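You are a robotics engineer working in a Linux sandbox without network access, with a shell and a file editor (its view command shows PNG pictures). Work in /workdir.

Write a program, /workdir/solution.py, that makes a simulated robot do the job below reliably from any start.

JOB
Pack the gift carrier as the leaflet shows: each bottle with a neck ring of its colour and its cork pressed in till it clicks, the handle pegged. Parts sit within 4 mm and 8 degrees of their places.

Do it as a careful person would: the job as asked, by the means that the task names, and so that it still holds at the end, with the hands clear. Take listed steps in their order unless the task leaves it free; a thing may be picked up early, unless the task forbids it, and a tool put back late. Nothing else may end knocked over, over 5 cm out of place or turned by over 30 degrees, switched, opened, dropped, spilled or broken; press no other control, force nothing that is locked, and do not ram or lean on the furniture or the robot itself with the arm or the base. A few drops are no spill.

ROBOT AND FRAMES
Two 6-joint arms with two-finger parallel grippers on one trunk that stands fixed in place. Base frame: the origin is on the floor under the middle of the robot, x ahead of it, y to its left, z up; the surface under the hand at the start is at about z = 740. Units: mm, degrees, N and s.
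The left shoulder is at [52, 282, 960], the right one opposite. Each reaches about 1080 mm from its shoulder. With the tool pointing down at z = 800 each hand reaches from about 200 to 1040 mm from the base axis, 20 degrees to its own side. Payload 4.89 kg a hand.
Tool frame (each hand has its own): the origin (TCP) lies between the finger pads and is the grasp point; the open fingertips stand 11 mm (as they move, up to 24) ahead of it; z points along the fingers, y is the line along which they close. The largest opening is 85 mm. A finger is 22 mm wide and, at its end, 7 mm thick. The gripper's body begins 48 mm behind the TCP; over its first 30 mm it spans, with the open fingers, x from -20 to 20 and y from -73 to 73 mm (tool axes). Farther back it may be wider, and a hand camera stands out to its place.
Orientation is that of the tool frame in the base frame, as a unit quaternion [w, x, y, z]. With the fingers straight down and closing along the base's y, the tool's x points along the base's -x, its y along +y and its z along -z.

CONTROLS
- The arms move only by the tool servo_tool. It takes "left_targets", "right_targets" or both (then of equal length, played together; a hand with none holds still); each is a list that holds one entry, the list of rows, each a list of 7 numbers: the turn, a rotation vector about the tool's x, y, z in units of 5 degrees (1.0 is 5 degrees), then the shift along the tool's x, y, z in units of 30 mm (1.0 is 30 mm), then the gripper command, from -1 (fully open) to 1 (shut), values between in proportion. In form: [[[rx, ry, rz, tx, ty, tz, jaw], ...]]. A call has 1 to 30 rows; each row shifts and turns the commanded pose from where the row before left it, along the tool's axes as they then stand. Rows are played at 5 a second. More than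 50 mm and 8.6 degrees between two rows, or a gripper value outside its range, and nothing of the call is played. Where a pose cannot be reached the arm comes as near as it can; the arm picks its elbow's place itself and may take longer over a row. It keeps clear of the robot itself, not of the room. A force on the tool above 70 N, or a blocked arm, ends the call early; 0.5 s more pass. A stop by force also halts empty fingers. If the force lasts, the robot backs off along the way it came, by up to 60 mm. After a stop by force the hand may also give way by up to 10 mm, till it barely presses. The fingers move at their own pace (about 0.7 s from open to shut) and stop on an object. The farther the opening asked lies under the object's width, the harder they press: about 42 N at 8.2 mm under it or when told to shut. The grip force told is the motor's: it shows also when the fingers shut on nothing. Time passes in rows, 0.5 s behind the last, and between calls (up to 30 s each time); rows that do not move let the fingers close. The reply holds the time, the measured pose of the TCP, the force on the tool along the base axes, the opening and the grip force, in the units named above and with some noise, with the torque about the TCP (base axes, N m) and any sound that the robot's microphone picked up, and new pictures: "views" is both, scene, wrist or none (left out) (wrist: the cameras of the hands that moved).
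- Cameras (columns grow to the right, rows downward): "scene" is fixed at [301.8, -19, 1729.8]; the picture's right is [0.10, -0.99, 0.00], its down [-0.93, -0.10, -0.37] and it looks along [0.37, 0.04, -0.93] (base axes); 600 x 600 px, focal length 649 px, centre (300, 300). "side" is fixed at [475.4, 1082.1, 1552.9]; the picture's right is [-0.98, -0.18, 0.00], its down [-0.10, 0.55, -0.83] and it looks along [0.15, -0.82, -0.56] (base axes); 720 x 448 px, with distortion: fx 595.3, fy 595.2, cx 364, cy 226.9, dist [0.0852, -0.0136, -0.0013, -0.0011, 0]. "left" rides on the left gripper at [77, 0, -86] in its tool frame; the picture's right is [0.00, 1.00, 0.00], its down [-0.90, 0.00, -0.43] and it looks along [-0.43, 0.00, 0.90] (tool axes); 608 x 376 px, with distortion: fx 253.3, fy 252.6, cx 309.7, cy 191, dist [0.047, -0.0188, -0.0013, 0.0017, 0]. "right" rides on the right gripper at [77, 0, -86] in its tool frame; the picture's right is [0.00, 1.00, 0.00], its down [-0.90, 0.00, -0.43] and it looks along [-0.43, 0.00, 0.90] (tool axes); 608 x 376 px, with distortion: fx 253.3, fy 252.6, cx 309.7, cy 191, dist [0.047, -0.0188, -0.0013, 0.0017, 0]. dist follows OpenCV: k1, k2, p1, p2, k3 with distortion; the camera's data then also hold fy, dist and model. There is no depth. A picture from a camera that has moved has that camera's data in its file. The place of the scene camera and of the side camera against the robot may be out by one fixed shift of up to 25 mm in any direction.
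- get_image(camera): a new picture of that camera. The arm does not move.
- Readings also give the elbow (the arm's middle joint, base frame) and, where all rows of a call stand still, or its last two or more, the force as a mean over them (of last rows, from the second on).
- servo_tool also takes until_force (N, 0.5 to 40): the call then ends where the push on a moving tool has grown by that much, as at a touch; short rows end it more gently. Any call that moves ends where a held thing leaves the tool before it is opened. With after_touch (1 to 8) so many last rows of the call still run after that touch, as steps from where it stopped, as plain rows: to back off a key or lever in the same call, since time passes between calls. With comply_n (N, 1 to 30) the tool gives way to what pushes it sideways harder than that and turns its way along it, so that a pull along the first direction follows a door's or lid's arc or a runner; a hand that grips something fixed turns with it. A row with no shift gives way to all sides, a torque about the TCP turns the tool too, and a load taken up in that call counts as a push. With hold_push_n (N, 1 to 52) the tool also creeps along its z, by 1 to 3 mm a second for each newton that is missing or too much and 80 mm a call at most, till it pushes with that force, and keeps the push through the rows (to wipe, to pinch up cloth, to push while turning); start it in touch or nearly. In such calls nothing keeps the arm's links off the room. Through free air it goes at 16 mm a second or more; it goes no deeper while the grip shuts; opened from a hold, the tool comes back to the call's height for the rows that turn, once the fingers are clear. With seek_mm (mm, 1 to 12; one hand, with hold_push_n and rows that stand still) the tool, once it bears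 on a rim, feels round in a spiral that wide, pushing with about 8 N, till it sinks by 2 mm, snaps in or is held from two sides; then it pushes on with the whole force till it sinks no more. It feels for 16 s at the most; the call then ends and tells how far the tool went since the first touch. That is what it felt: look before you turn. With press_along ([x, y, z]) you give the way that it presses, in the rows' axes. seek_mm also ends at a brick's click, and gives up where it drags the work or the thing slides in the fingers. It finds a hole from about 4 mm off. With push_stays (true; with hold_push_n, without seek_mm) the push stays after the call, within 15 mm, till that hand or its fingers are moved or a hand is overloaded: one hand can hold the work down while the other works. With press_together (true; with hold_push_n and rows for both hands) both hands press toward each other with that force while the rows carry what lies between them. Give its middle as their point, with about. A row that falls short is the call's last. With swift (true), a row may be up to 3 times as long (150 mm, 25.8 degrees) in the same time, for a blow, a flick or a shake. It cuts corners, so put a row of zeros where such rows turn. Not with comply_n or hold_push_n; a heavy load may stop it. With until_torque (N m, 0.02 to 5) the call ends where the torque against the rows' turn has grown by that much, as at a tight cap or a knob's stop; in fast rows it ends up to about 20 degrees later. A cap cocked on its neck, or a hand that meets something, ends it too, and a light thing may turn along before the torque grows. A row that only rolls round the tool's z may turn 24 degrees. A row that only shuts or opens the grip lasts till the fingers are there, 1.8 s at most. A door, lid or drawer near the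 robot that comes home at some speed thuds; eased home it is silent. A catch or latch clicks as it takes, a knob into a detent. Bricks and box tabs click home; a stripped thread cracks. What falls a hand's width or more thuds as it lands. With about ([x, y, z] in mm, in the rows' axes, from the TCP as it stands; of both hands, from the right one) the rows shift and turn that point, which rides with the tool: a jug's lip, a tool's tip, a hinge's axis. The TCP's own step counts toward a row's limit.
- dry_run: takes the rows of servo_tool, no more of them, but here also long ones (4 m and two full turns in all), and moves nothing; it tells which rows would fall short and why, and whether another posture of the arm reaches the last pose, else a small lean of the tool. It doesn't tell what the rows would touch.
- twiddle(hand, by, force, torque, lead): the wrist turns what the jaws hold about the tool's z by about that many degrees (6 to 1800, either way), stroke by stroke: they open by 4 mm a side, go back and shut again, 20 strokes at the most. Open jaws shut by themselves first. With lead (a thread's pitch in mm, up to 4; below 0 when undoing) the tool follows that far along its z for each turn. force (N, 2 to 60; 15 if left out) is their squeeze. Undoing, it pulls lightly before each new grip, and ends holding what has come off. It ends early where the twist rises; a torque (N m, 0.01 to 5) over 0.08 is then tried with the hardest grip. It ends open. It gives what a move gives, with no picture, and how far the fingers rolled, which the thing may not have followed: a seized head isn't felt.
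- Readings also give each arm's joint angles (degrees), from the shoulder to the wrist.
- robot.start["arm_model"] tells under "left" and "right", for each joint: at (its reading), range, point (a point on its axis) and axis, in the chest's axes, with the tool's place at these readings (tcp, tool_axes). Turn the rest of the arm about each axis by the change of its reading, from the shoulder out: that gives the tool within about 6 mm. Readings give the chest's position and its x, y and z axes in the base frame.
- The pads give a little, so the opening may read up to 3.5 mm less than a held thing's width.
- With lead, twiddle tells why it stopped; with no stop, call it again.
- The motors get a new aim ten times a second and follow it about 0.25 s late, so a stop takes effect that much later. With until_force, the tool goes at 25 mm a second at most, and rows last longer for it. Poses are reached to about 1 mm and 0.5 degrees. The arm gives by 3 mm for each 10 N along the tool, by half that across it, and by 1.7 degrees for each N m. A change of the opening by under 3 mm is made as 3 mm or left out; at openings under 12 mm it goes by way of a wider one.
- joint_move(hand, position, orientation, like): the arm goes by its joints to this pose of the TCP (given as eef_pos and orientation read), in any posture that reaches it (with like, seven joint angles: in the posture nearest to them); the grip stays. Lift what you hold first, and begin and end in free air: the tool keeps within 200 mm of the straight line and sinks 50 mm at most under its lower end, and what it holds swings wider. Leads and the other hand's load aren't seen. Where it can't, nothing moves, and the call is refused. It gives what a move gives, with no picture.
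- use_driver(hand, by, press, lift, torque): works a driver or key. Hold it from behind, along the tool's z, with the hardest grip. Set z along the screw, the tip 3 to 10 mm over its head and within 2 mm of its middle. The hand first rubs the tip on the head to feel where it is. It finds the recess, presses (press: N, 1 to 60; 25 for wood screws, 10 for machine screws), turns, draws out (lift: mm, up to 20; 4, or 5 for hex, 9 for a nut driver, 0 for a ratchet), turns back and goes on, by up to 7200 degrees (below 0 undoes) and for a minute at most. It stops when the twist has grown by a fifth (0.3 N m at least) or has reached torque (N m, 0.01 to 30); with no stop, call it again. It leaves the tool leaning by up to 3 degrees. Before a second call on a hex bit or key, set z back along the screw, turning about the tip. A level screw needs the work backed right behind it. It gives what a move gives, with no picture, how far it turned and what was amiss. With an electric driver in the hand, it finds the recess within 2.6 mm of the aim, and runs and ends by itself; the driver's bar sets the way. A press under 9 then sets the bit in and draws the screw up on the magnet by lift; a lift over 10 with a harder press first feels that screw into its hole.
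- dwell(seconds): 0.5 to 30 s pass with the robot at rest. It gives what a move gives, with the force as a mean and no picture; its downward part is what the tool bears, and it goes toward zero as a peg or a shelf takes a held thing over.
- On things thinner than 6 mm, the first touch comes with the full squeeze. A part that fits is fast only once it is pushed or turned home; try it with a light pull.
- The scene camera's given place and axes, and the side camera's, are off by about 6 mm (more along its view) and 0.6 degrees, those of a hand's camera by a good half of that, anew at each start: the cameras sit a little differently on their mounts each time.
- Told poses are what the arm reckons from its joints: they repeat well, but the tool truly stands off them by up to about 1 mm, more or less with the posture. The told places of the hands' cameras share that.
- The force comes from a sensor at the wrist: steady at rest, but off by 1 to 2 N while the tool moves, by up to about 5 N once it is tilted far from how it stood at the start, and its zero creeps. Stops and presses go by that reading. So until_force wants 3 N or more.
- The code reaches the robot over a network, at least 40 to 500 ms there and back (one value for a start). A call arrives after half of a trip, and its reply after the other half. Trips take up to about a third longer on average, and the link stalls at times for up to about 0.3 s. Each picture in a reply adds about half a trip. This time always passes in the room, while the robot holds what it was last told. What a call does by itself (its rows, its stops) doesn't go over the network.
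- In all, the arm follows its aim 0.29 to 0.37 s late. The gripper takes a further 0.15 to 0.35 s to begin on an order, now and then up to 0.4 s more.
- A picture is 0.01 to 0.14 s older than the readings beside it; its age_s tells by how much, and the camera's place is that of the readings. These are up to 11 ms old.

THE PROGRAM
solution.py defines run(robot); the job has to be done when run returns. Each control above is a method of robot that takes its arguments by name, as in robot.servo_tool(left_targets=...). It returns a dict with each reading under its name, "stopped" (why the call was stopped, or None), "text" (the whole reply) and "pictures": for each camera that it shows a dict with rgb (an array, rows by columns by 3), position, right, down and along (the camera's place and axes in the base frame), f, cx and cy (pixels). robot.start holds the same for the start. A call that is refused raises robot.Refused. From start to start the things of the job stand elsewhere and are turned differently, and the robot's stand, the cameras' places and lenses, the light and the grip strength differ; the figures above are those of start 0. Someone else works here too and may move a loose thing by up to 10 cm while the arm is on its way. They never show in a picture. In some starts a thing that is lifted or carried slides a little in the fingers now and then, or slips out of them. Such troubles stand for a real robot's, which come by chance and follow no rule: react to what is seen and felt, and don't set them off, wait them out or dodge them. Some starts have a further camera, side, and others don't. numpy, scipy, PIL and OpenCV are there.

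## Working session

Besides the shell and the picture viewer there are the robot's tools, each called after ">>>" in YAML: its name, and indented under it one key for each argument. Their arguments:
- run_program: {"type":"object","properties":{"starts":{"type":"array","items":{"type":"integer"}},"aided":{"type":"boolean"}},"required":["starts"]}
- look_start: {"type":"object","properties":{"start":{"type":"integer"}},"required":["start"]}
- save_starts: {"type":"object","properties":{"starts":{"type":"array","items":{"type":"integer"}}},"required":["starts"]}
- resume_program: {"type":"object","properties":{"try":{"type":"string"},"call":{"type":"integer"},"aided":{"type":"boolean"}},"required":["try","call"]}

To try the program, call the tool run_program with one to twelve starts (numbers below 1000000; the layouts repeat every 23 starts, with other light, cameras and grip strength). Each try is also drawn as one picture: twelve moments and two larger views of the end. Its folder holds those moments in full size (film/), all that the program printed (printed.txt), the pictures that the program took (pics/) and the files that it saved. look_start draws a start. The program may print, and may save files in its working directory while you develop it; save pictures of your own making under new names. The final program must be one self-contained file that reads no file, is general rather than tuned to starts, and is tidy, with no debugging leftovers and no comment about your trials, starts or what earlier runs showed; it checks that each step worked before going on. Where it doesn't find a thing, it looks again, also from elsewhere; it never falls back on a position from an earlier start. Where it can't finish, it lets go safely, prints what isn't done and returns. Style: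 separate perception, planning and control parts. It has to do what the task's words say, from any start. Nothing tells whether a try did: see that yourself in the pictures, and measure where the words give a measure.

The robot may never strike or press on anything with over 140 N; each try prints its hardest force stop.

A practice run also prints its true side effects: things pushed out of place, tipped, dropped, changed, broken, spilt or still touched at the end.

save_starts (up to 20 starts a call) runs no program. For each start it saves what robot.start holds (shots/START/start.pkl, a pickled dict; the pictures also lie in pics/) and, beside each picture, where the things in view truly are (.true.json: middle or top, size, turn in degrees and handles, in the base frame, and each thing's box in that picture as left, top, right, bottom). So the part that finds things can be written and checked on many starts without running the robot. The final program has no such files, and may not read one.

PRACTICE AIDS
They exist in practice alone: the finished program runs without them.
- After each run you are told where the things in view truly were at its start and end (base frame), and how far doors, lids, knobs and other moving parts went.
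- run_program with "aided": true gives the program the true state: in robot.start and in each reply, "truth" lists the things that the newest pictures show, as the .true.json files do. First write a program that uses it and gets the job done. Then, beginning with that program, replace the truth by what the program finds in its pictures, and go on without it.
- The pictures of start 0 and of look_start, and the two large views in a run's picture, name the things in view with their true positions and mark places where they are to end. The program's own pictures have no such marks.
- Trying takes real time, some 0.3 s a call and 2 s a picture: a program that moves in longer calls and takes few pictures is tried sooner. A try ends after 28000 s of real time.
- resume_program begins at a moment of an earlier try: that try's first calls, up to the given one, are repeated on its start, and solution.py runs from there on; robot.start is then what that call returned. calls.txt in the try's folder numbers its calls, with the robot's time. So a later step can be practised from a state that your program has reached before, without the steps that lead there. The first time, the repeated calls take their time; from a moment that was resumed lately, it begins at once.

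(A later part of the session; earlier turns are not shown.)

```bash
cd /workdir; cat src/a_geometry.py src/b_parts.py
```

```text
"""Packs the gift carrier: two dividers, four bottles with rings and corks, the handle and its pegs.

Parts of this file: geometry, part models, perception, planning, control, and the job itself.
Units are mm, degrees and N. A pose is a 4 x 4 matrix; unless said otherwise it is in the base frame.
"""
import itertools
import re
from dataclasses import dataclass
from functools import cached_property, lru_cache

import cv2
import numpy as np
from scipy import ndimage
from scipy.spatial import ConvexHull
from scipy.spatial.transform import Rotation, Slerp

# ======================================================================================
# Geometry
# ======================================================================================

UP = np.array([0.0, 0.0, 1.0])


def pose(position=(0, 0, 0), rotation=None):
    result = np.eye(4)
    result[:3, 3] = position
    if rotation is not None:
        result[:3, :3] = rotation
    return result


def shift(x=0.0, y=0.0, z=0.0):
    return pose((x, y, z))


def turn(axis, degrees):
    i = "xyz".index(axis)
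    j, k = (i + 1) % 3, (i + 2) % 3
    result = np.eye(4)
    result[j, j] = result[k, k] = np.cos(np.radians(degrees))
    result[k, j] = np.sin(np.radians(degrees))
    result[j, k] = -result[k, j]
    return result


def nudge(six):
    """The pose for a shift (three numbers) and a rotation vector in degrees (three more)."""
    return pose(six[:3], cv2.Rodrigues(np.radians(np.asarray(six[3:6], float)))[0])


def inverse(frame):
    return pose(-frame[:3, :3].T @ frame[:3, 3], frame[:3, :3].T)


def apply(frame, points):
    return np.asarray(points, float) @ frame[:3, :3].T + frame[:3, 3]


def moved(frame, offset):
    return pose(frame[:3, 3] + offset, frame[:3, :3])


def rotation_vector(frame):
    return Rotation.from_matrix(frame[:3, :3]).as_rotvec(degrees=True)


def between(a, b, share):
    """The pose that lies this share of the way from a to b."""
    step = inverse(a) @ b
    return a @ nudge(share * np.concatenate([step[:3, 3], rotation_vector(step)]))


def separation(a, b):
    """Distance and angle between two poses."""
    return np.linalg.norm(a[:3, 3] - b[:3, 3]), np.linalg.norm(rotation_vector(inverse(a) @ b))


def heading(vector):
    return float(np.degrees(np.arctan2(vector[1], vector[0])))


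def wrap(degrees):
    return (degrees + 180.0) % 360.0 - 180.0


def unit(vectors):
    vectors = np.asarray(vectors, float)
    return vectors / np.maximum(np.linalg.norm(vectors, axis=-1, keepdims=True), 1e-9)


def circle(radius, z=0.0, count=24):
    angles = np.linspace(0, 2 * np.pi, count, endpoint=False)
    return np.stack([radius * np.cos(angles), radius * np.sin(angles), np.full(count, z)], axis=1)


class Convex:
    """A convex body, given by its corners."""

    def __init__(self, corners):
        self.corners = np.asarray(corners, float)
        planes = np.unique(ConvexHull(self.corners).equations.round(5), axis=0)
        self.normals, self.offsets = planes[:, :3], planes[:, 3]
        self.middle = (self.corners.min(axis=0) + self.corners.max(axis=0)) / 2
        self.radius = np.linalg.norm(self.corners - self.middle, axis=1).max()

    def distance(self, points):
        """Never more than the true distance; below zero inside."""
        return (points @ self.normals.T + self.offsets).max(axis=-1)

    def hides(self, points, eye, margin=-0.35):
        """Which of the points lie behind the body, grown by the margin, as seen from the eye."""
        at_points = points @ self.normals.T + self.offsets - margin
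        rate = (self.normals @ eye + self.offsets - margin) - at_points
        crossing = -at_points / np.where(np.abs(rate) < 1e-9, 1e-9, rate)
        enter = np.where(rate <= -1e-9, crossing, 0.0).max(axis=1)
        leave = np.where(rate > -1e-9, crossing, 1.0).min(axis=1)
        return np.maximum(enter, 0.0) < np.minimum(leave, 1.0)


def box(xs, ys, zs):
    return Convex(list(itertools.product(xs, ys, zs)))


def lathe(profile, count=16):
    return Convex(np.vstack([circle(radius, z, count) for radius, z in profile]))


def samples_along(lines, spacing, end_gap=1.0):
    """Points and directions along polylines, leaving out their corners."""
    points, directions = [np.zeros((0, 3))], [np.zeros((0, 3))]
    for line in lines:
        line = np.asarray(line, float)
        for a, b in zip(line[:-1], line[1:]):
            span = np.linalg.norm(b - a) - 2 * end_gap
            count = max(1, int(round(span / spacing)))
            steps = end_gap + span * (np.arange(count) + 0.5) / count
            points.append(a + steps[:, None] * unit(b - a))
            directions.append(np.tile(unit(b - a), (count, 1)))
    return np.vstack(points), np.vstack(directions)


def rounded(profile):
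    """A profile of (radius, z) from corners (radius, z, rounding); the rounded corners are right angles."""
    corners, result = np.array(profile, float), []
    for index, (*corner, size) in enumerate(corners):
        back, on = (unit(corners[(index + step) % len(corners), :2] - corner) * size for step in (-1, 1))
        for angle in np.radians(np.linspace(0, 90, 5) if size else [0]):
            result.append(corner + back * (1 - np.sin(angle)) + on * (1 - np.cos(angle)))
    return result


def wall_surface(profile, spacing):
    """A wall round the z axis, in bands up its profile (radius, z): their lower rims, middles and outward normals."""
    corners = np.insert(np.array(profile, float), 1, 0, axis=1)
    joints = np.vstack([np.linspace(a, b, int(np.linalg.norm(b - a) / spacing) + 1, endpoint=False)
                        for a, b in zip(corners[:-1], corners[1:])] + [corners[-1:]])
    steps = np.diff(joints, axis=0)
    spins = Rotation.from_euler("z", np.arange(0, 360, 4)[:, None], degrees=True).as_matrix()
    return [np.einsum("sij,pj->psi", spins, vectors)
            for vectors in (joints[:-1], joints[:-1] + steps / 2, np.cross((0, 1, 0), unit(steps)))]


class Shape:
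    """A rigid thing: opaque convex bodies, solids (if more than those is in the way), and visible edges.

    lines are straight edges; rims (radius, z) and walls (profiles of radius, z) lie round the z axis.
    The walls of a thing of glass show only from the side.
    """

    def __init__(self, bodies, lines=(), rims=(), walls=(), solids=None, spacing=3.0, glass=False):
        self.bodies, self.solids, self.glass = bodies, solids or bodies, glass
        self.corners = np.vstack([body.corners for body in self.solids])
        self.middle = (self.corners.min(axis=0) + self.corners.max(axis=0)) / 2
        self.radius = np.linalg.norm(self.corners - self.middle, axis=1).max()
        self.walls = [wall_surface(profile, spacing) for profile in walls]
        self.points, self.directions = samples_along(lines, spacing)
        for radius, z in rims:
            points = circle(radius, z, max(12, int(2 * np.pi * radius / spacing)))
            self.points = np.vstack([self.points, points])
            self.directions = np.vstack([self.directions, unit(np.cross(UP, points))])

    def hides(self, points, eye, margin=-0.35):
        return np.any([body.hides(points, eye, margin) for body in self.bodies], axis=0)

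    def edges(self, eye):
        """The edge points, and their directions, that can be seen from the eye."""
        points, directions = [self.points], [self.directions]
        for rims, middles, normals in () if self.glass and unit(eye - self.middle)[2] > 0.75 else self.walls:
            facing = ((eye - middles) * normals).sum(axis=2) > 0
            flank, brow = facing != np.roll(facing, 1, axis=1), np.zeros_like(facing)
            brow[1:, ::2] = (facing[1:] != facing[:-1])[:, ::2]
            points += [middles[flank], rims[brow]]
            directions += [unit(np.cross(normals[flank], eye - middles[flank])), unit(np.cross(UP, rims[brow]))]
        points, directions = np.vstack(points), np.vstack(directions)
        seen = ~self.hides(points, eye)
        return points[seen], directions[seen]


# ======================================================================================
# Part models
# ======================================================================================

TABLE = 740.0
DOWN = pose(rotation=np.diag([-1.0, 1.0, -1.0]))
PAD_LENGTH, PAD_HALF_WIDTH, PAD_THICKNESS = 37.5, 11.0, 6.6
CARRIER_FLOOR, CELL, RACK_TOP, BOARD_TOP = 8.0, 25.25, 17.5, 21.0
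SIDES = (-1, 1)


@dataclass(eq=False)
class Hold:
    """Where fingers can take a thing: they close along its y axis onto the points (x, z) of contact, width apart."""
    width: float
    contact: np.ndarray
    steepest: int = 60


@dataclass(eq=False)
class Kind:
    """A kind of thing. Its origin is the middle of its underside, as it sits in the finished carrier.

    tilts are the angles about its y axis at which it can rest on the table.
    """
    name: str
    shape: Shape
    colours: tuple
    holds: tuple = ()
    tilts: tuple = (0,)
    is_round: bool = False

    @property
    def is_small(self):
        return self.shape.radius < 30

    @cached_property
    def rests(self):
        """Its pose at each of the tilts, on a level plane through the origin and with its middle over that."""
        frames = [turn("y", tilt) for tilt in self.tilts]
        return [shift(-frame[0, 2] * self.shape.middle[2], 0, -apply(frame, self.shape.corners)[:, 2].min()) @ frame
                for frame in frames]

    @cached_property
    def symmetries(self):
        return np.array([turn("z", yaw) for yaw in range(0, 360, 15 if self.is_round else 180)])

    def yaws(self, rest, step):
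        """The headings at which it looks different when it rests like this."""
        if self.is_round:
            return [0.0] if abs(rest[2, 2]) > 0.9 else np.arange(0.0, 360.0, step)
        return np.arange(-90.0, 90.0, step)


def rectangle(half_x, half_y, z):
    return [(i * half_x, j * half_y, z) for i, j in ((1, 1), (-1, 1), (-1, -1), (1, -1), (1, 1))]


def hole(x, y, z, radius):
    points = circle(radius, z, 10) + (x, y, 0)
    return np.vstack([points, points[:1]])


def grid(xs, zs):
    return np.array(list(itertools.product(xs, zs)), float)


def carrier_shape():
    """The handle runs along x, through the slots in the ears of the two gables."""
    half = [(55, 0), (55, 56), (18, 112), (18, 165), (15, 172), (8, 176)]
    outline = half + [(-y, z) for y, z in reversed(half)]
    bodies, lines = [box((-48, 48), (-48, 48), (0, CARRIER_FLOOR))], []
    for side in SIDES:
        faces = (48 * side, 58 * side)
        bodies += [Convex([(x, k * y, z) for x in faces for k in SIDES for y, z in part])
                   for part in (half[:3], half[3:])]
        bodies += [box(faces, (-18, 18), (110, 152.2)), box((-49, 49), (48 * side, 55 * side), (0, 49.7))]
        bodies += [box(faces, (8.5 * k, 18 * k), (150, 166)) for k in SIDES]
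        lines += [[(faces[0], y, z) for y, z in outline[1:-1]], [(faces[1], y, z) for y, z in outline]]
        lines += [[(x, y, z) for y, z in ((-8.5, 152.2), (8.5, 152.2), (8.5, 165), (-8.5, 165), (-8.5, 152.2))]
                  for x in faces]
        lines += [[(-48, y * side, 49.7), (48, y * side, 49.7)] for y in (48, 55)]
    return Shape(bodies, lines)


def divider_shape(slot_up):
    mouth, closed = (52, 0) if slot_up else (0, 52)
    outline = [(-2.8, 26), (-2.8, mouth), (-47.5, mouth), (-47.5, closed),
               (47.5, closed), (47.5, mouth), (2.8, mouth), (2.8, 26), (-2.8, 26)]
    bodies = [box((2.8 * side, 47.5 * side), (-2.5, 2.5), (0, 52)) for side in SIDES]
    lines = [[(x, 2.5 * side, z) for x, z in outline] for side in SIDES]
    lines += [[(x, -2.5, z), (x, 2.5, z)] for x, z in outline[1:7]]
    return Shape(bodies + [box((-4, 4), (-2.5, 2.5), (26, closed))], lines, spacing=2.0)


def bar_shape():
    corners = [(x * i, y * j, 6 + z * k) for x, y, z in ((73, 8, 6), (81, 6.5, 4.5))
               for i in SIDES for j in SIDES for k in SIDES]
    lines = [[(-73, 8 * j, 6 + 6 * k), (73, 8 * j, 6 + 6 * k)] for j in SIDES for k in SIDES]
    lines += [[(81 * i, 6.5 * j, 6 + 4.5 * k) for j, k in ((1, 1), (-1, 1), (-1, -1), (1, -1), (1, 1))]
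              for i in SIDES]
    return Shape([Convex(corners)], lines + [hole(66 * i, 0, 12, 3.5) for i in SIDES], spacing=2.0)


def ring_shape():
    profile = rounded([(13, 0, 0), (16, 0, 2), (16, 12, 2), (10.3, 12, 1), (10.3, 0, 1), (13, 0, 0)])
    rims = [circle(radius, z, 16) for radius, z in profile[1:-1:2]]
    bodies = [Convex([rim[j] for rim in rims for j in (i - 1, i)]) for i in range(16)]
    return Shape(bodies, walls=[profile], spacing=2.0)


def stopper_shape(shank, tip, neck, head, top, edge):
    """A head of that radius between the heights neck and top, on a shank that tapers to its tip."""
    stem = [(tip - 0.5, 0), (tip, 0), (shank, 4), (shank, neck)]
    cap = rounded([(head - 2.5, neck, 0), (head, neck, edge), (head, top, edge), (head - 2.5, top, 0)])
    return Shape([lathe(stem + [(shank, neck + 1)]), lathe(cap[::2])], walls=[stem, cap], spacing=1.5)


def bottle_shape():
    """The drink inside and the rim of the mouth show; the rest of the glass hardly does."""
    drink = [(19.4, 5), (19.4, 68), (19.1, 73), (18.2, 77.5), (16.5, 81.5), (14, 85)]
    glass = [lathe([(21, 0), (21, 76), (16.5, 86), (9, 91)]), lathe([(9, 89), (9, 120)])]
    return Shape([lathe(drink)], rims=[(9.2, 90.4), (8.9, 120), (6, 120)], solids=glass, spacing=2.0, glass=True,
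                 walls=[[(16, 5)] + drink, [(9, 92), (9, 119)]])


def slab_shape(half_x, half_y, top, marks=()):
    lines = [rectangle(half_x, half_y, z) for z in (0, top)]
    return Shape([box((-half_x, half_x), (-half_y, half_y), (0, top))], lines + list(marks))


def leaflet_shape():
    """A sheet that leans back along x, on a prop."""
    face = [(152, -211, 263), (0, -211, 3), (0, 211, 3), (152, 211, 263)]
    return Shape([Convex(face + [(150, 211 * side, 0) for side in SIDES])], [face], spacing=8.0)


CORK_HOLES = [(x, -22.25) for x in (-75, -25, 25, 75)]
PEG_HOLES = [(x, 25.5) for x in (-25, 25)]
BOARD_MARKS = [hole(x, y, BOARD_TOP, 6.5) for x, y in CORK_HOLES] + [hole(x, y, BOARD_TOP, 3.7) for x, y in PEG_HOLES]
DIVIDER_HOLDS = (Hold(5, grid([x for x in range(-47, 48) if abs(x) > 2], np.arange(0.5, 52))),)


def axis_points(low, high):
    return grid([0], np.arange(low + 0.5, high))


LEAFLET = Kind("leaflet", leaflet_shape(), ("paper",))
CARRIER = Kind("carrier", carrier_shape(), ("light wood",))
BOARD = Kind("board", slab_shape(97.5, 44, BOARD_TOP, BOARD_MARKS), ("light wood",))
RACK = Kind("rack", slab_shape(58, 38, RACK_TOP), ("wood",))
LOWER_DIVIDER = Kind("slot-up divider", divider_shape(True), ("dark wood",), DIVIDER_HOLDS)
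UPPER_DIVIDER = Kind("slot-down divider", divider_shape(False), ("dark wood",), DIVIDER_HOLDS)
BOTTLE = Kind("bottle", bottle_shape(), ("red", "yellow"), (Hold(18, axis_points(94, 120)), Hold(42, axis_points(30, 62), 120)),
              (0, 90), is_round=True)
RING = Kind("ring", ring_shape(), ("red", "yellow"), (Hold(32, axis_points(0, 12)),), is_round=True)
CORK = Kind("cork", stopper_shape(5.8, 4.5, 14, 12, 26, 2.1), ("dark wood",), (Hold(24, axis_points(14, 26), 150),),
            (0, 64, 90, 180), is_round=True)
BAR = Kind("handle bar", bar_shape(), ("dark wood",), (Hold(16, grid(np.arange(-72.5, 73), np.arange(0.5, 12))),))
PEG = Kind("peg", stopper_shape(3, 1.6, 15, 7, 27.3, 2.0), ("brass",), (Hold(14, axis_points(15, 27), 150),),
           (0, 72, 90, 180), is_round=True)
RACK_SEATS = [shift(0, 22 * side, 6) for side in SIDES]


def finger_tip(width):
    """How far the fingertips stand ahead of the TCP at this opening."""
    return np.sqrt(57.5 ** 2 - (width / 2 - 5.7) ** 2) - 33.0


@lru_cache(maxsize=None)
def gripper_shape(width):
    """The fingers with their links and the palm, in the tool frame; the lines are the edges of the pads."""
    tip, inner, outer = finger_tip(width), width / 2, width / 2 + PAD_THICKNESS
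    heel, front = tip - PAD_LENGTH, PAD_HALF_WIDTH
    elbow = np.array([62 + 0.15 * width, -61 - 0.27 * width])
    plates = [(front, [(inner, tip), (outer, tip), (inner, heel), (outer, heel)]),
              (9, [(outer, tip - 5), (inner + 12.5, tip - 7), (inner + 12.5, heel - 4), (outer, heel - 4)]),
              (19.5, [(inner, heel), (inner + 13, heel), (4, -75), (22, -85)]),
              (14, [(inner + 12, heel), (inner + 30, heel - 4), elbow, elbow - (2, 10), (40, -95), (25, -70)])]
    bodies = [Convex([(k * x, side * y, z) for k in SIDES for y, z in outline])
              for x, outline in plates for side in SIDES]
    bodies.append(Convex([(k * 20, side * y, z) for k in SIDES for side in SIDES
                          for y, z in ((18, -48), (42, -80), (42, -104))]))
    lines = [[(front, inner + 1.5, tip - 3), (front, inner + 1.5, heel + 1.5)],
             [(front, outer, tip - 1), (front, outer, heel + 1.5)],
             [(front, inner + 1.5, heel), (front, outer, heel)],
             [(8, inner, tip + 0.1), (-8, inner, tip + 0.1)],
             [(-front, inner + 0.1, tip - 4), (-front, inner + 0.1, heel + 1.5)]]
    return Shape(bodies, [np.array(line) * (1, side, 1) for line in lines for side in SIDES], spacing=1.0)


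HAND_FITTINGS = [box((-57, -30), (-17, 17), (-121, -83)), box((63, 102), (-15, 15), (-118, -83)),
                 Convex([(x, 14 * side, z) for side in SIDES for x, z in ((36, -118), (36, -132), (72, -100), (78, -115))]),
                 lathe([(38, -102), (38, -150)]), lathe([(48, -150), (48, -200)])]


@dataclass(eq=False)
class Thing:
    """A thing in the scene. Its seat is its pose on its holder (a thing or a hand), else in the base frame.

    width is its width between the fingers that took it last; tries counts the attempts to leave it since.
    """
    kind: Kind
    colour: str
    seat: np.ndarray = None
    holder: object = None
    last_pose: np.ndarray = None
    width: float = 0.0
    tries: int = 0
    is_home: bool = False

    @property
    def is_found(self):
        return self.seat is not None and (not isinstance(self.holder, Thing) or self.holder.is_found)

    @property
    def pose(self):
        return self.seat if self.holder is None else self.holder.pose @ self.seat

    @property
    def middle(self):
        return apply(self.pose, self.kind.shape.middle)

    def put(self, frame, holder=None):
        self.holder = holder
        self.seat = frame if holder is None else inverse(holder.pose) @ frame

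    def turn_as_before(self):
        """Of the poses in which it looks alike, takes the one that is nearest to its last."""
        if self.last_pose is not None and self.kind is not BOARD and not self.kind.is_round:
            self.put(min(self.pose @ self.kind.symmetries, key=lambda frame: separation(self.last_pose, frame)[1]))

    def __str__(self):
        return f"{self.colour} {self.kind.name}" if len(self.kind.colours) > 1 else self.kind.name
```

```bash
cd /workdir; cat src/d_planning.py
```

```text
# ======================================================================================
# Planning
# ======================================================================================

MARGINS = (1.0, 2.5, 5.0, 10.0, 16.0)
CROWDING = (np.inf, 1.0, 0.4, 0.15)
STEEPEST_TILT = 61.0
APPROACH_GAP, RELEASE_GAP = 16.0, 9.0
LOOK_HEIGHT, TRAVEL_HEIGHT = 40.0, 195.0
CEILING, REGRIP_COST = 1130.0, 5.0
STAND_FRONT, STAND_TOP = 235.0, 875.0


class Arm:
    """What one arm can reach with its elbow up, and where its wrist and forearm then are."""
    UPPER, FORE, SIDEWAYS, WRIST, TOOL = 425.0, 392.0, 134.0, 100.0, 242.0
    REACH, MOST_LEAN = UPPER + FORE - 5.0, 20.0

    def __init__(self, side):
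        self.side = side
        self.shoulder = np.array([60.0, 420.0 * side, 960.0])
        self.parking = shift(440, 540 * side, 1090) @ DOWN
        self.watching = shift(620, 130 * side, 1130) @ turn("z", -90 * side) @ DOWN @ turn("y", -45)

    def showing(self, tool):
        """The pose, tilted like this one, in which the hand shows its load to the other's camera."""
        turns = [turn("z", yaw - heading(tool[:3, 1])) @ tool for yaw in (90, -90)]
        frames = np.array([pose((620, 60 * self.side, 1050), frame[:3, :3]) for frame in turns])
        return frames[np.argmax(self.solve(frames)[0])]

    def wrist_chain(self, tools):
        """For tool poses: the flange, the two joints behind it, and the axis that the elbow bends about."""
        fingers = tools[..., :3, 2]
        flange = tools[..., :3, 3] - self.TOOL * fingers
        away = flange - self.shoulder
        span = np.maximum(np.hypot(away[..., 0], away[..., 1]), self.SIDEWAYS + 1)
        bearing = np.arctan2(away[..., 1], away[..., 0]) + self.side * np.arcsin(self.SIDEWAYS / span)
        across = np.stack([-np.sin(bearing), np.cos(bearing), np.zeros_like(bearing)], axis=-1)
        inner = flange - self.WRIST * unit(np.cross(fingers, across))
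        return flange, inner, inner + self.side * self.SIDEWAYS * across, across

    def solve(self, tools):
        """For tool poses: how far the arm is from its limits, the last joint's angle, and points along the links."""
        flange, inner, wrist, across = self.wrist_chain(tools)
        link, length = flange - inner, np.linalg.norm(wrist - self.shoulder, axis=-1)
        spin = np.degrees(np.arctan2((link * tools[..., :3, 1]).sum(-1), -(link * tools[..., :3, 0]).sum(-1)))
        slack = np.min([self.REACH + 1 - length, length - 220, 3 * (171 - np.abs(spin))], axis=0)
        along = np.minimum((self.UPPER ** 2 - self.FORE ** 2 + length ** 2) / (2 * length), self.UPPER)[..., None]
        outward = unit(wrist - self.shoulder)
        elbow = self.shoulder + along * outward + np.sqrt(self.UPPER ** 2 - along ** 2) * np.cross(outward, across)
        links = [flange, inner, (inner + wrist) / 2] + [wrist + share * (elbow - wrist) for share in (0, 0.2, 0.4, 0.6)]
        return slack, -spin, np.stack(links, axis=-2)

    def leaned(self, tools, degrees):
        """The poses with the tool leaned by so much about its TCP, toward the shoulder."""
        if not np.any(degrees):
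            return tools
        vectors = unit(np.cross(tools[..., :3, 3] - self.shoulder, UP)) * degrees[..., None]
        turns = Rotation.from_rotvec(vectors.reshape(-1, 3), degrees=True).as_matrix().reshape(vectors.shape + (3,))
        result = tools.copy()
        result[..., :3, :3] = turns @ tools[..., :3, :3]
        return result

    def lean(self, tools):
        """How far the tool has to lean to get to each of these poses."""
        degrees = np.zeros(tools.shape[:-2])
        for _ in range(4):
            lack = np.linalg.norm(self.wrist_chain(self.leaned(tools, degrees))[2] - self.shoulder, axis=-1) - self.REACH
            if lack.max() <= 0:
                break
            degrees = (degrees + lack / 3.6).clip(0, self.MOST_LEAN)
        return degrees

    def within_reach(self, tools):
        return self.leaned(tools, self.lean(tools))


ARMS = {"left": Arm(1), "right": Arm(-1)}


def surface_points(bodies, spacing):
    """Points all over the bodies' surfaces, their corners among them."""
    clouds = []
    for body in bodies:
        low, high = body.corners.min(axis=0), body.corners.max(axis=0)
        axes = [np.linspace(a, b, int((b - a) / spacing) + 2) for a, b in zip(low, high)]
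        points = np.stack(np.meshgrid(*axes), axis=-1).reshape(-1, 3)
        depth = body.distance(points)
        clouds += [body.corners, points[(depth < 0.01) & (depth > -0.7 * spacing)]]
    return np.vstack(clouds).astype(np.float32)


@lru_cache(maxsize=None)
def hand_points(*widths):
    """Points over the whole hand, in the tool frame, at each of these openings."""
    clouds = [surface_points(HAND_FITTINGS, 11.0)]
    for width in widths:
        bodies = gripper_shape(width).bodies
        clouds += [surface_points(bodies[:2], 4.0), surface_points(bodies[2:], 7.5)]
    return np.vstack(clouds)


class Terrain:
    """Height maps of the table with its things, each grown by one of the margins.

    What stands clear of such a map can go straight up from there, or come straight down to there.
    """
    ORIGIN, SIZE = np.array([100.0, -850.0]), np.array([1300, 1700])

    def __init__(self, scene, left_out=None):
        self.shunned = scene.shunned
        self.maps = [np.full(self.SIZE, TABLE + (1.2 if margin < MARGINS[-1] else margin), np.float32)
                     for margin in MARGINS]
        for thing in scene.without(left_out):
            for body in thing.kind.shape.solids:
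                self.add(body, thing.pose)
        coarse = cv2.dilate(self.maps[0], np.ones((5, 5)))[2::5, 2::5]
        self.for_links = np.max([cv2.dilate(coarse, cv2.getStructuringElement(cv2.MORPH_ELLIPSE, (size, size))) + drop
                                 for size, drop in ((29, 25), (23, 52), (15, 68))], axis=0)

    def add(self, body, frame):
        normals = body.normals @ frame[:3, :3].T
        corners = apply(frame, body.corners)
        slopes = np.where(np.abs(normals[:, 2]) < 1e-4, -1e-4, normals[:, 2])
        for heights, margin in zip(self.maps, MARGINS):
            low = np.clip(corners[:, :2].min(axis=0) - margin - self.ORIGIN, 0, self.SIZE).astype(int)
            high = np.clip(corners[:, :2].max(axis=0) + margin + 2 - self.ORIGIN, 0, self.SIZE).astype(int)
            spots = np.stack(np.mgrid[low[0]:high[0], low[1]:high[1]], axis=-1) + self.ORIGIN
            levels = (margin - body.offsets + normals @ frame[:3, 3] - spots @ normals[:, :2].T) / slopes
            top = np.minimum(levels[..., slopes > 0].min(axis=-1), corners[:, 2].max() + margin)
            patch = heights[low[0]:high[0], low[1]:high[1]]
            np.maximum(patch, np.where(top >= levels[..., slopes < 0].max(axis=-1), top, 0), out=patch)

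    def cells(self, points, size=1):
        rows, columns = (((points[..., axis] - self.ORIGIN[axis] + 0.5) / size).astype(np.int32)
                         .clip(0, self.SIZE[axis] // size - 1) for axis in (0, 1))
        return rows * (self.SIZE[1] // size) + columns

    def depths(self, frames, points, levels):
        """For each of these margins and each frame: how deep each of the points, which ride with it, lies."""
        frames = frames.astype(np.float32)
        placed = points @ frames[..., :3, :3].swapaxes(-1, -2) + frames[..., None, :3, 3]
        cells = self.cells(placed)
        return [self.maps[level].take(cells) - placed[..., 2] for level in levels]

    def crowding(self, frames, points):
        """A cost for each frame that grows as its points come near things; infinite where they touch."""
        counts = [(depth > 0).sum(axis=-1) for depth in self.depths(frames, points, range(len(CROWDING)))]
        cost = sum(weight * np.minimum(np.sqrt(count), 8) / 4 for weight, count in zip(CROWDING[1:], counts[1:]))
        return np.where(counts[0] > 0, np.inf, cost)

    def rise(self, frames, points, floor=0.0):
        """How far each frame has to go up till its points are well clear of everything, and this high over the table."""
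        lowest = frames[..., 2, 3] + (frames[..., 2, :3].astype(np.float32) @ points.T).min(axis=-1)
        return np.maximum(self.depths(frames, points, [-1])[0].max(axis=-1), TABLE + floor - lowest).clip(0)

    def slack(self, arm, tools):
        """The arm's room to its limits at these poses; below zero also where a link would touch something."""
        slack, _, links = arm.solve(tools)
        clear = (links[..., 2] > self.for_links.take(self.cells(links, 5))).all(axis=-1)
        clear &= ((links[..., 0] > STAND_FRONT) | (links[..., 2] > STAND_TOP)).all(axis=-1)
        for other_arm in (arm.parking[:2, 3] * (1, -1), (60, -300 * arm.side)):
            clear &= np.linalg.norm(links[..., :2] - other_arm, axis=-1).min(axis=-1) > 230
        return np.where(clear, slack, -1.0)

    def dislike(self, arm, tools):
        """A cost for tool poses that are like those with which this arm has failed before."""
        return sum(5 * (np.linalg.norm(tools[:, :2, 3] - tool[:2, 3], axis=1) < 50)
                   * np.exp(-((tools[:, :3, :3] - tool[:3, :3]) ** 2).sum(axis=(1, 2)))
                   for other, tool in self.shunned if other is arm)


def raised(frames, heights):
    frames = np.array(frames)
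    frames[..., 2, 3] += heights
    return frames


def is_above(a, b):
    """Whether the way from a to b is straight down."""
    return np.linalg.norm(a[:2] - b[:2]) < 0.3


# ---- Grips, and the legs on which a thing goes from place to place ----

@dataclass(eq=False)
class Grip:
    """A tool pose in a thing's frame, with the thing's width between the fingers."""
    pose: np.ndarray
    width: float
    cost: float = 0.0


@lru_cache(maxsize=None)
def grips(kind):
    """The grips that hold a thing of this kind well, the cheapest first."""
    return sorted((grip for hold in kind.holds for grip in grips_on(kind, hold)), key=lambda grip: grip.cost)


def grips_on(kind, hold):
    low, high = hold.contact.min(axis=0), hold.contact.max(axis=0)
    middle, size = (low + high) / 2, high - low
    xs = middle[0] + (np.arange(-7.5, 7.6, 2.5) if kind.is_round else np.linspace(-1, 1, 35) * (size[0] / 2 + 1))
    zs = np.arange(max(low[1] - 5, high[1] - 19), high[1] + 1, 1.5 if size[1] < 15 else 3.0)
    wanted = min(size[1] + 1, 16) * (1 if kind.is_round else 2 * PAD_HALF_WIDTH)
    for tilt, x, z in itertools.product(range(-hold.steepest, hold.steepest + 1, 10), xs, zs):
        tips = shift(x, 0, z if abs(tilt) <= 90 else 2 * middle[1] - z) @ turn("y", tilt) @ DOWN
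        tool = tips @ shift(z=-finger_tip(hold.width))
        on_pad = apply(inverse(tips), np.insert(hold.contact, 1, 0, axis=1))[:, ::2]
        held = on_pad[(np.abs(on_pad[:, 0]) < PAD_HALF_WIDTH - (2.5 if kind.is_round else 0)) & (on_pad[:, 1] < -0.5)]
        share = (len(held) / wanted) ** (1 if kind.is_round else 0.6)
        if share > 0.48 and (kind is not BOTTLE or clears(kind, tool @ shift(z=4), hold.width + 3)):
            cost = 3 * max(0.0, 1 - share) + 10 * max(0.0, 0.7 - share) + 1.5 * np.sin(np.radians(tilt)) ** 2
            cost += abs(held[:, 0].mean()) / 6 if kind.is_round else abs(x) / 100
            if kind is BAR and abs(x) > 20 and not in_sight(apply(inverse(tool), (-81 * np.sign(x), 0, 6))):
                cost += 4
            yield Grip(tool, hold.width, cost)


def in_sight(point):
    """Whether the hand's camera sees this point of the tool's x-z plane, past the palm."""
    x, _, z = point - CAMERA_MOUNT[:3, 3]
    return -8 < np.degrees(np.arctan2(-x, z)) < 54


def clears(kind, tool, opening):
    """Whether a hand at this pose in a thing's frame stays off the thing."""
    points = apply(tool, hand_points(opening))
    return all(body.distance(points).min() > 0.8 for body in kind.shape.solids)


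def between_pads(thing, tool, grip):
    """The thing's pose in the tool frame once the pads, which were to take this grip, have squared it."""
    found = inverse(tool) @ thing.pose
    seat = turn("y", rotation_vector(found @ grip)[1]) @ inverse(grip)
    return moved(seat, (apply(found, thing.kind.shape.middle) - apply(seat, thing.kind.shape.middle)) * (1, 0, 1))


class Station:
    """A place at which a thing is taken or left, with the tool poses that can do that there.

    way holds the thing's poses on its last stretch, the place itself last; it comes straight down to the first.
    The fingers open by gap there. With a drop, they let go that far above the place.
    """

    def __init__(self, kind, way, terrain, gap, cost=0.0, holder=None, drop=0.0):
        self.kind, self.terrain, self.gap, self.holder, self.drop = kind, terrain, gap, holder, drop
        way = [*way[:-1], raised(way[-1], drop)]
        self.way, self.cost, self.known = np.array(way), cost + (1 + drop / 4 if drop else 0), {}
        self.most_lean = 1.0 if len(way) > 1 or holder else 7.0
        self.seats = self.way if holder is None else inverse(holder.pose) @ self.way
        self.headroom = max(LOOK_HEIGHT - self.way[0][2, 3] + self.pose[2, 3], 10.0,
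                            float(terrain.rise(self.way[0], thing_points(kind))))
        self.sweep = np.array([between(a, b, share) for a, b in zip(way[:-1], way[1:]) if not is_above(a, b)
                               for share in np.arange(0, 1, 25 / separation(a, b)[0])] + [self.pose])

    @property
    def pose(self):
        return self.way[-1]

    @cached_property
    def for_taking(self):
        """The station at which a thing that was left here is taken again."""
        return Station(self.kind, [raised(self.pose, -self.drop)], self.terrain, APPROACH_GAP)

    def present_way(self):
        """The way as it lies now that more may be known of the holder."""
        return self.seats if self.holder is None else self.holder.pose @ self.seats

    def stances(self, grip):
        """For each hand that can use this grip here: the cost, the grip as best turned on the thing, and the rise."""
        if grip not in self.known:
            self.known[grip], choices = {}, self.turns_of(grip)
            for name, arm in ARMS.items() if len(choices) else ():
                near = choices[arm.lean(self.sweep[:, None] @ choices).max(axis=0) <= self.most_lean]
                costs, rises = self.rate(arm, grip, near) if len(near) else ([np.inf], None)
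                if min(costs) < np.inf:
                    self.known[grip][name] = min(costs), near[np.argmin(costs)], rises[np.argmin(costs)]
        return self.known[grip]

    def turns_of(self, grip):
        """Those of the like grips all round the thing that come from above and aren't plainly blocked."""
        choices = self.kind.symmetries @ grip.pose
        tools = self.pose @ choices
        is_fit = (-tools[:, 2, 2] > np.cos(np.radians(STEEPEST_TILT))) & (np.abs(tools[:, 2, 1]) < 0.2)
        if self.kind is BOTTLE:
            overhang = (tools @ shift(z=finger_tip(grip.width)))[:, :3, 3] - apply(self.pose, BOTTLE.shape.middle)
            is_fit &= np.linalg.norm(overhang[:, :2], axis=1) < 25
        few_points = hand_points(grip.width, grip.width + self.gap)[::13]
        return choices[is_fit][self.terrain.depths(tools[is_fit], few_points, [0])[0].max(axis=-1) <= 0]

    def rate(self, arm, grip, choices):
        """The cost of each of these turns of a grip for one arm, and the height from which it comes down."""
        terrain, shut, opened = self.terrain, hand_points(grip.width), hand_points(grip.width, grip.width + self.gap)
        firsts, tools = self.way[0] @ choices, arm.within_reach(self.sweep[:, None] @ choices)
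        costs = terrain.crowding(tools[-1], opened) + terrain.crowding(tools[:-1], shut).max(axis=0, initial=0)
        costs += 1.5 * (1 - tools[-1, :, 2, 2] ** 2) - 0.5 * tools[-1, :, 2, 0] + terrain.dislike(arm, firsts)
        lows = np.maximum(terrain.rise(firsts, opened), self.headroom)
        highs = np.maximum(lows, terrain.rise(self.way[0], thing_points(self.kind), TRAVEL_HEIGHT))
        leans = arm.lean(np.array([firsts, raised(firsts, lows)]))
        descent = np.array([arm.leaned(raised(firsts, share * lows), (1 - share, share) @ leans) for share in (0.4, 0.7, 1)])
        if leans.any():
            load = apply(inverse(grip.pose), thing_points(self.kind)) if len(self.way) > 1 else opened
            costs += (terrain.crowding(descent, np.vstack([shut, load])).max(axis=0) + leans.sum(axis=0) / 4).clip(
                max=np.where(leans.any(axis=0), np.inf, 0))
        low = terrain.slack(arm, np.concatenate([tools, descent])).min(axis=0)
        high = np.minimum(low, terrain.slack(arm, raised(firsts, highs)))
        costs += 0.5 + 3 * (1 - np.clip((low + high) / 100, -0.3, 1)) ** 2
        return np.where(low > 0, costs, np.inf), np.where(high > 0, highs, lows)


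@lru_cache(maxsize=None)
def thing_points(kind):
    return surface_points(kind.shape.solids, 6.0)


@dataclass
class Leg:
    """One hand carries the thing with one grip, given as it is turned on the thing at either end.

    lift and hover are the heights over the two ends from which the hand looks first.
    """
    cost: float
    hand: str
    width: float
    end: Station
    take: np.ndarray
    lift: float
    leave: np.ndarray
    hover: float


def best_leg(start, end, limit=np.inf):
    best = None
    for grip in grips(start.kind):
        if grip.cost >= limit:
            break
        if start.known.get(grip) == {}:
            continue
        for hand, (leave_cost, *leaving) in end.stances(grip).items():
            if grip.cost + leave_cost < limit and hand in start.stances(grip):
                take_cost, *taking = start.stances(grip)[hand]
                if grip.cost + take_cost + leave_cost < limit:
                    limit = grip.cost + take_cost + leave_cost
                    best = Leg(limit, hand, grip.width, end, *taking, *leaving)
    return best


def plan_legs(start, goals, stops):
    """The cheapest chain of legs from the start to one of the goals, by way of the stops if need be."""
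    best, limit = None, np.inf
    chains = {start: (0.0, [])}
    for _ in range(3):
        for (station, (cost, legs)), goal in itertools.product(chains.items(), goals):
            leg = best_leg(station, goal, limit - cost - goal.cost)
            if leg:
                best, limit = legs + [leg], cost + leg.cost + goal.cost
        longer = {}
        for station, (cost, legs) in chains.items():
            for stop in stops() if limit > cost + REGRIP_COST + 2 else ():
                known = longer.get(stop.for_taking, (np.inf,))[0]
                leg = best_leg(station, stop, min(limit, known) - cost - stop.cost - 2)
                if leg:
                    longer[stop.for_taking] = (cost + leg.cost + stop.cost, legs + [leg])
        chains = longer
    return best


def stopping_places(thing, scene, terrain, drop=0.0):
    """Free places at which the thing can be set down to take it anew, with another grip or the other hand."""
    kind, stations = thing.kind, []

    def add(way, holder=None, cost=0.0, least_drop=0.0):
        stations.append(Station(kind, way, terrain, RELEASE_GAP, REGRIP_COST + cost, holder, max(drop, least_drop)))

    if kind in (LOWER_DIVIDER, UPPER_DIVIDER):
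        for slot in (scene.rack.pose @ seat for seat in RACK_SEATS):
            if all(separation(slot, other.pose)[0] > 20 for other in scene.group(scene.rack) if other is not thing):
                add([raised(slot, 20), slot], scene.rack)
        return stations
    for board in [other for other in scene.things if other.kind is BOARD and kind in (CORK, PEG)]:
        for x, y in CORK_HOLES if kind is CORK else PEG_HOLES:
            seat = board.pose @ shift(x, y, BOARD_TOP - kind.holds[0].contact[0, 1] + 0.5)
            if terrain.depths(seat, thing_points(kind), [0])[0].max() < 20:
                add(ways_in(kind, seat)[0], board)
    for spot in free_spots(kind, scene, terrain):
        above, on = (shift(*spot, TABLE + height) for height in (16, 0))
        for yaw in kind.yaws(kind.rests[0], 60):
            add([above @ turn("z", yaw), on @ turn("z", yaw)], cost=3.0 if kind in (CORK, PEG) else 0.0)
        if kind.is_round and thing.pose[2, 2] < 0.9 and 90 in kind.tilts:
            lying = kind.rests[kind.tilts.index(90)]
            for yaw in range(0, 360, 60):
                add([frame @ turn("z", yaw) @ lying for frame in (above, on)], least_drop=16.0 - lying[2, 3])
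    return stations


def free_spots(kind, scene, terrain):
    """Up to three roomy spots on the table that both hands reach well."""
    room = ndimage.distance_transform_edt(terrain.maps[0][::10, ::10] < TABLE + 3) * 10
    spots = np.stack(np.indices(room.shape), axis=-1) * 10.0 + terrain.ORIGIN
    farthest = np.max([np.linalg.norm(spots - arm.shoulder[:2], axis=-1) for arm in ARMS.values()], axis=0)
    merit = np.minimum(room - kind.shape.radius, 90) - 0.6 * np.abs(farthest - 680)
    edge = -scene.table.distance(np.insert(spots, 2, TABLE, axis=-1))
    merit[np.minimum(room, edge - 50) < kind.shape.radius * (0.4 if kind is BOTTLE else 1) + 22] = -np.inf
    for _ in range(3):
        spot = spots[np.unravel_index(np.argmax(merit), merit.shape)]
        if merit.max() > -np.inf:
            yield spot
        merit[np.linalg.norm(spots - spot, axis=-1) < 110] = -np.inf


# ---- Routes through free air ----

def stretch(arm, a, b):
    """Closely spaced poses from a to b; the tool turns about the vertical the way that its last joint allows."""
    swing = wrap(heading(b[:3, 1]) - heading(a[:3, 1]))
    spins = arm.solve(np.array([a, b]))[1]
    bearings = [heading(frame[:3, 3] - arm.shoulder) for frame in (a, b)]
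    swing += 360 * np.round((spins[1] - spins[0] + bearings[1] - bearings[0] - swing) / 360)
    rest = rotation_vector(inverse(a) @ turn("z", -swing) @ b)
    count = int(max(np.linalg.norm(b[:3, 3] - a[:3, 3]) / 8, abs(swing) / 3, np.linalg.norm(rest) / 2)) + 2
    shares = np.linspace(0, 1, count)[:, None]
    frames = np.tile(np.eye(4), (count, 1, 1))
    frames[:, :3, 3] = a[:3, 3] + shares * (b[:3, 3] - a[:3, 3])
    frames[:, :3, :3] = (Rotation.from_rotvec(shares * swing * UP, degrees=True).as_matrix() @ a[:3, :3]
                         @ Rotation.from_rotvec(shares * rest, degrees=True).as_matrix())
    return frames


def waypoints(arm, lows):
    """Ways between two poses to choose from: level ones, the lowest first, and then ones with a bend."""
    for level in np.arange(780, CEILING, 20):
        yield [raised(frame, max(0.0, level - frame[2, 3])) for frame in lows]
    direct, chance = stretch(arm, *lows), np.random.default_rng(0)
    for _ in range(300):
        via = direct[int(chance.uniform(0.0, 1.0) * len(direct))].copy()
        via[:3, 3] += chance.uniform(0, 0.3) * (arm.shoulder - via[:3, 3]) + chance.uniform(-80, 80, 3)
        via[2, 3] = chance.uniform(min(frame[2, 3] for frame in lows), CEILING)
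        first, last = (raised(frame, max(0.0, chance.uniform(-150, 150))) for frame in lows)
        yield [first, via, last]


def plan_route(arm, start, end, points, terrain):
    """Stretches that lead up from the start, over everything, and down to the end; None if there is no such way."""
    least = min(0.0, *arm.solve(arm.within_reach(np.array([start, end])))[0]) - 1
    for floor in (TRAVEL_HEIGHT, 135.0, 90.0, 50.0, 0.0):
        lows = [raised(frame, terrain.rise(frame, points, floor) + 0.1) for frame in (start, end)]
        for way in waypoints(arm, lows) if arm.solve(arm.within_reach(np.array(lows)))[0].min() >= least else ():
            route = [stretch(arm, a, b) for a, b in zip([start] + way, way + [end])]
            high, upright = arm.within_reach(np.concatenate(route[1:-1])), np.concatenate([route[0], route[-1]])
            if (terrain.slack(arm, high).min() >= least and np.abs(np.diff(arm.solve(high)[1])).max() < 40
                    and terrain.rise(high, points, floor).max() <= 0
                    and terrain.crowding(arm.within_reach(upright)[arm.lean(upright) > 1], points).sum() < np.inf):
                return [frames for frames in route if max(separation(frames[0], frames[-1])) > 0.5]
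    return None


# ---- What the leaflet shows ----

PACKING_ORDER = (LOWER_DIVIDER, UPPER_DIVIDER, BOTTLE, RING, CORK, BAR, PEG)
BOTTLE_CELLS = {"red": [(-CELL, CELL), (CELL, -CELL)], "yellow": [(CELL, CELL), (-CELL, -CELL)]}
ENTRY_HEIGHTS = {LOWER_DIVIDER: 43.0, UPPER_DIVIDER: 58.0, BOTTLE: 60.0, RING: 37.0, CORK: 20.0, PEG: 22.0}
SAFE_DROPS = {BOTTLE: (0, 5), RING: (0, 6, 14), CORK: (0, 6), PEG: (0, 4, 8)}
RING_SEAT, CORK_SEAT = shift(z=89.5), shift(z=106)
BAR_SEAT = shift(z=152.3)
PEG_SEATS = [shift(66 * side, 0, -3) for side in SIDES]


def ways_in(kind, seat):
    """The last stretches on which a thing can reach its seat, as lists of the poses at which to look and go on."""
    if kind is LOWER_DIVIDER:
        return [[raised(seat @ turn("z", twist), 90), raised(seat, ENTRY_HEIGHTS[kind]), seat]
                for twist in (18, -18, 35, -35)]
    if kind is BAR:
        return [[seat @ shift(side * distance) for distance in (145, 135, 126, 98, 68, 39, 29, 23)] for side in SIDES]
    return [[raised(seat, ENTRY_HEIGHTS[kind]), seat]]


def is_packed(thing):
    return isinstance(thing.holder, Thing) and (thing.holder.kind is CARRIER or is_packed(thing.holder))


def open_seats(thing, scene):
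    """The places that the leaflet shows for this part and that are still free, as (holder, seat on it)."""
    carrier, bottles = scene.carrier, scene.of(BOTTLE)
    seats = {LOWER_DIVIDER: [(carrier, shift(z=CARRIER_FLOOR))],
             UPPER_DIVIDER: [(carrier, shift(z=CARRIER_FLOOR) @ turn("z", 90))],
             BOTTLE: [(carrier, shift(x, y, CARRIER_FLOOR)) for x, y in BOTTLE_CELLS.get(thing.colour, ())],
             RING: [(bottle, RING_SEAT) for bottle in bottles if bottle.colour == thing.colour],
             CORK: [(bottle, CORK_SEAT) for bottle in bottles],
             BAR: [(carrier, BAR_SEAT)],
             PEG: [(scene.of(BAR)[0], seat) for seat in PEG_SEATS]}[thing.kind]
    taken = [other.pose for other in scene.of(thing.kind) if is_packed(other)]
    return [(holder, seat) for holder, seat in seats
            if all(separation(holder.pose @ seat, frame)[0] > 20 for frame in taken)]


def goals_for(thing, scene, terrain):
    return [Station(thing.kind, way, terrain, RELEASE_GAP, holder=holder, drop=drop)
            for drop in SAFE_DROPS.get(thing.kind, [0]) for holder, seat in open_seats(thing, scene)
            for way in ways_in(thing.kind, holder.pose @ seat)]


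def plan_packing(thing, scene):
    """The legs that bring a part from where it is to one of its places in the carrier; None if there are none."""
    terrain = Terrain(scene, thing)
    start = Station(thing.kind, [thing.pose], terrain, APPROACH_GAP)
    return plan_legs(start, goals_for(thing, scene, terrain), lru_cache(lambda: stopping_places(thing, scene, terrain)))


def plan_leaving(thing, scene, may_pack=True):
    """For a part in a hand, gripped as it is: the leg to its place in the carrier, or else to a stopping place."""
    terrain, hand, legs = Terrain(scene, thing), thing.holder.name, []
    grip = Grip(inverse(thing.seat), thing.width)
    stations = [station for drop in (0, 5, 10) for station in stopping_places(thing, scene, terrain, drop)]
    for station in stations + (goals_for(thing, scene, terrain) if may_pack else []):
        if hand in station.stances(grip):
            cost, *leaving = station.stances(grip)[hand]
            legs.append(Leg(cost + 2 * station.cost, hand, grip.width, station, grip.pose, 0.0, *leaving))
    return min(legs, key=lambda leg: leg.cost, default=None)


def plan_setting_down(thing, points, scene):
    """The tool pose, tilted as it is, at which the hand and its load (these points) come lowest over a free spot."""
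    hand, terrain = thing.holder, Terrain(scene, thing)
    tools = np.array([shift(*spot) @ turn("z", yaw) @ shift(*-thing.middle[:2]) @ hand.aim
                      for spot in [*free_spots(thing.kind, scene, terrain), thing.middle[:2]]
                      for yaw in range(0, 360, 30)])
    tools = raised(tools, terrain.depths(tools, points, [0])[0].max(axis=-1))
    slack = np.min([terrain.slack(hand.arm, raised(tools, height)) for height in (0, TRAVEL_HEIGHT)], axis=0)
    return tools[np.argmax(np.minimum(slack, 60) - 100 * (slack < 0) - 3 * tools[:, 2, 3])]


def plan_centring(bar, scene):
    """The leg that slides the bar, which rests in both slots, to their middle."""
    terrain = Terrain(scene, bar)
    seat = min(scene.carrier.pose @ BAR_SEAT @ BAR.symmetries, key=lambda frame: separation(frame, bar.pose)[1])
    start, end = (Station(BAR, [frame], terrain, APPROACH_GAP, holder=scene.carrier) for frame in (bar.pose, seat))
    return best_leg(start, end)


def plan_pressing(thing, scene):
    """The hand, and its pose in the thing's frame, that puts shut fingertips on the middle of the thing's top."""
    station = Station(thing.kind, [thing.pose], Terrain(scene, thing), 0.0)
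    top, options = thing.kind.shape.corners[:, 2].max(), []
    for tilt in range(-40, 41, 10):
        tool = shift(z=top) @ turn("y", tilt) @ DOWN @ shift(np.sign(tilt) * (PAD_HALF_WIDTH - 1), 0, -finger_tip(0))
        options += [(cost + abs(tilt) / 30, hand, choice)
                    for hand, (cost, choice, _) in station.stances(Grip(tool, 0.0)).items()]
    return min(options, key=lambda option: option[0])[1:] if options else None
```

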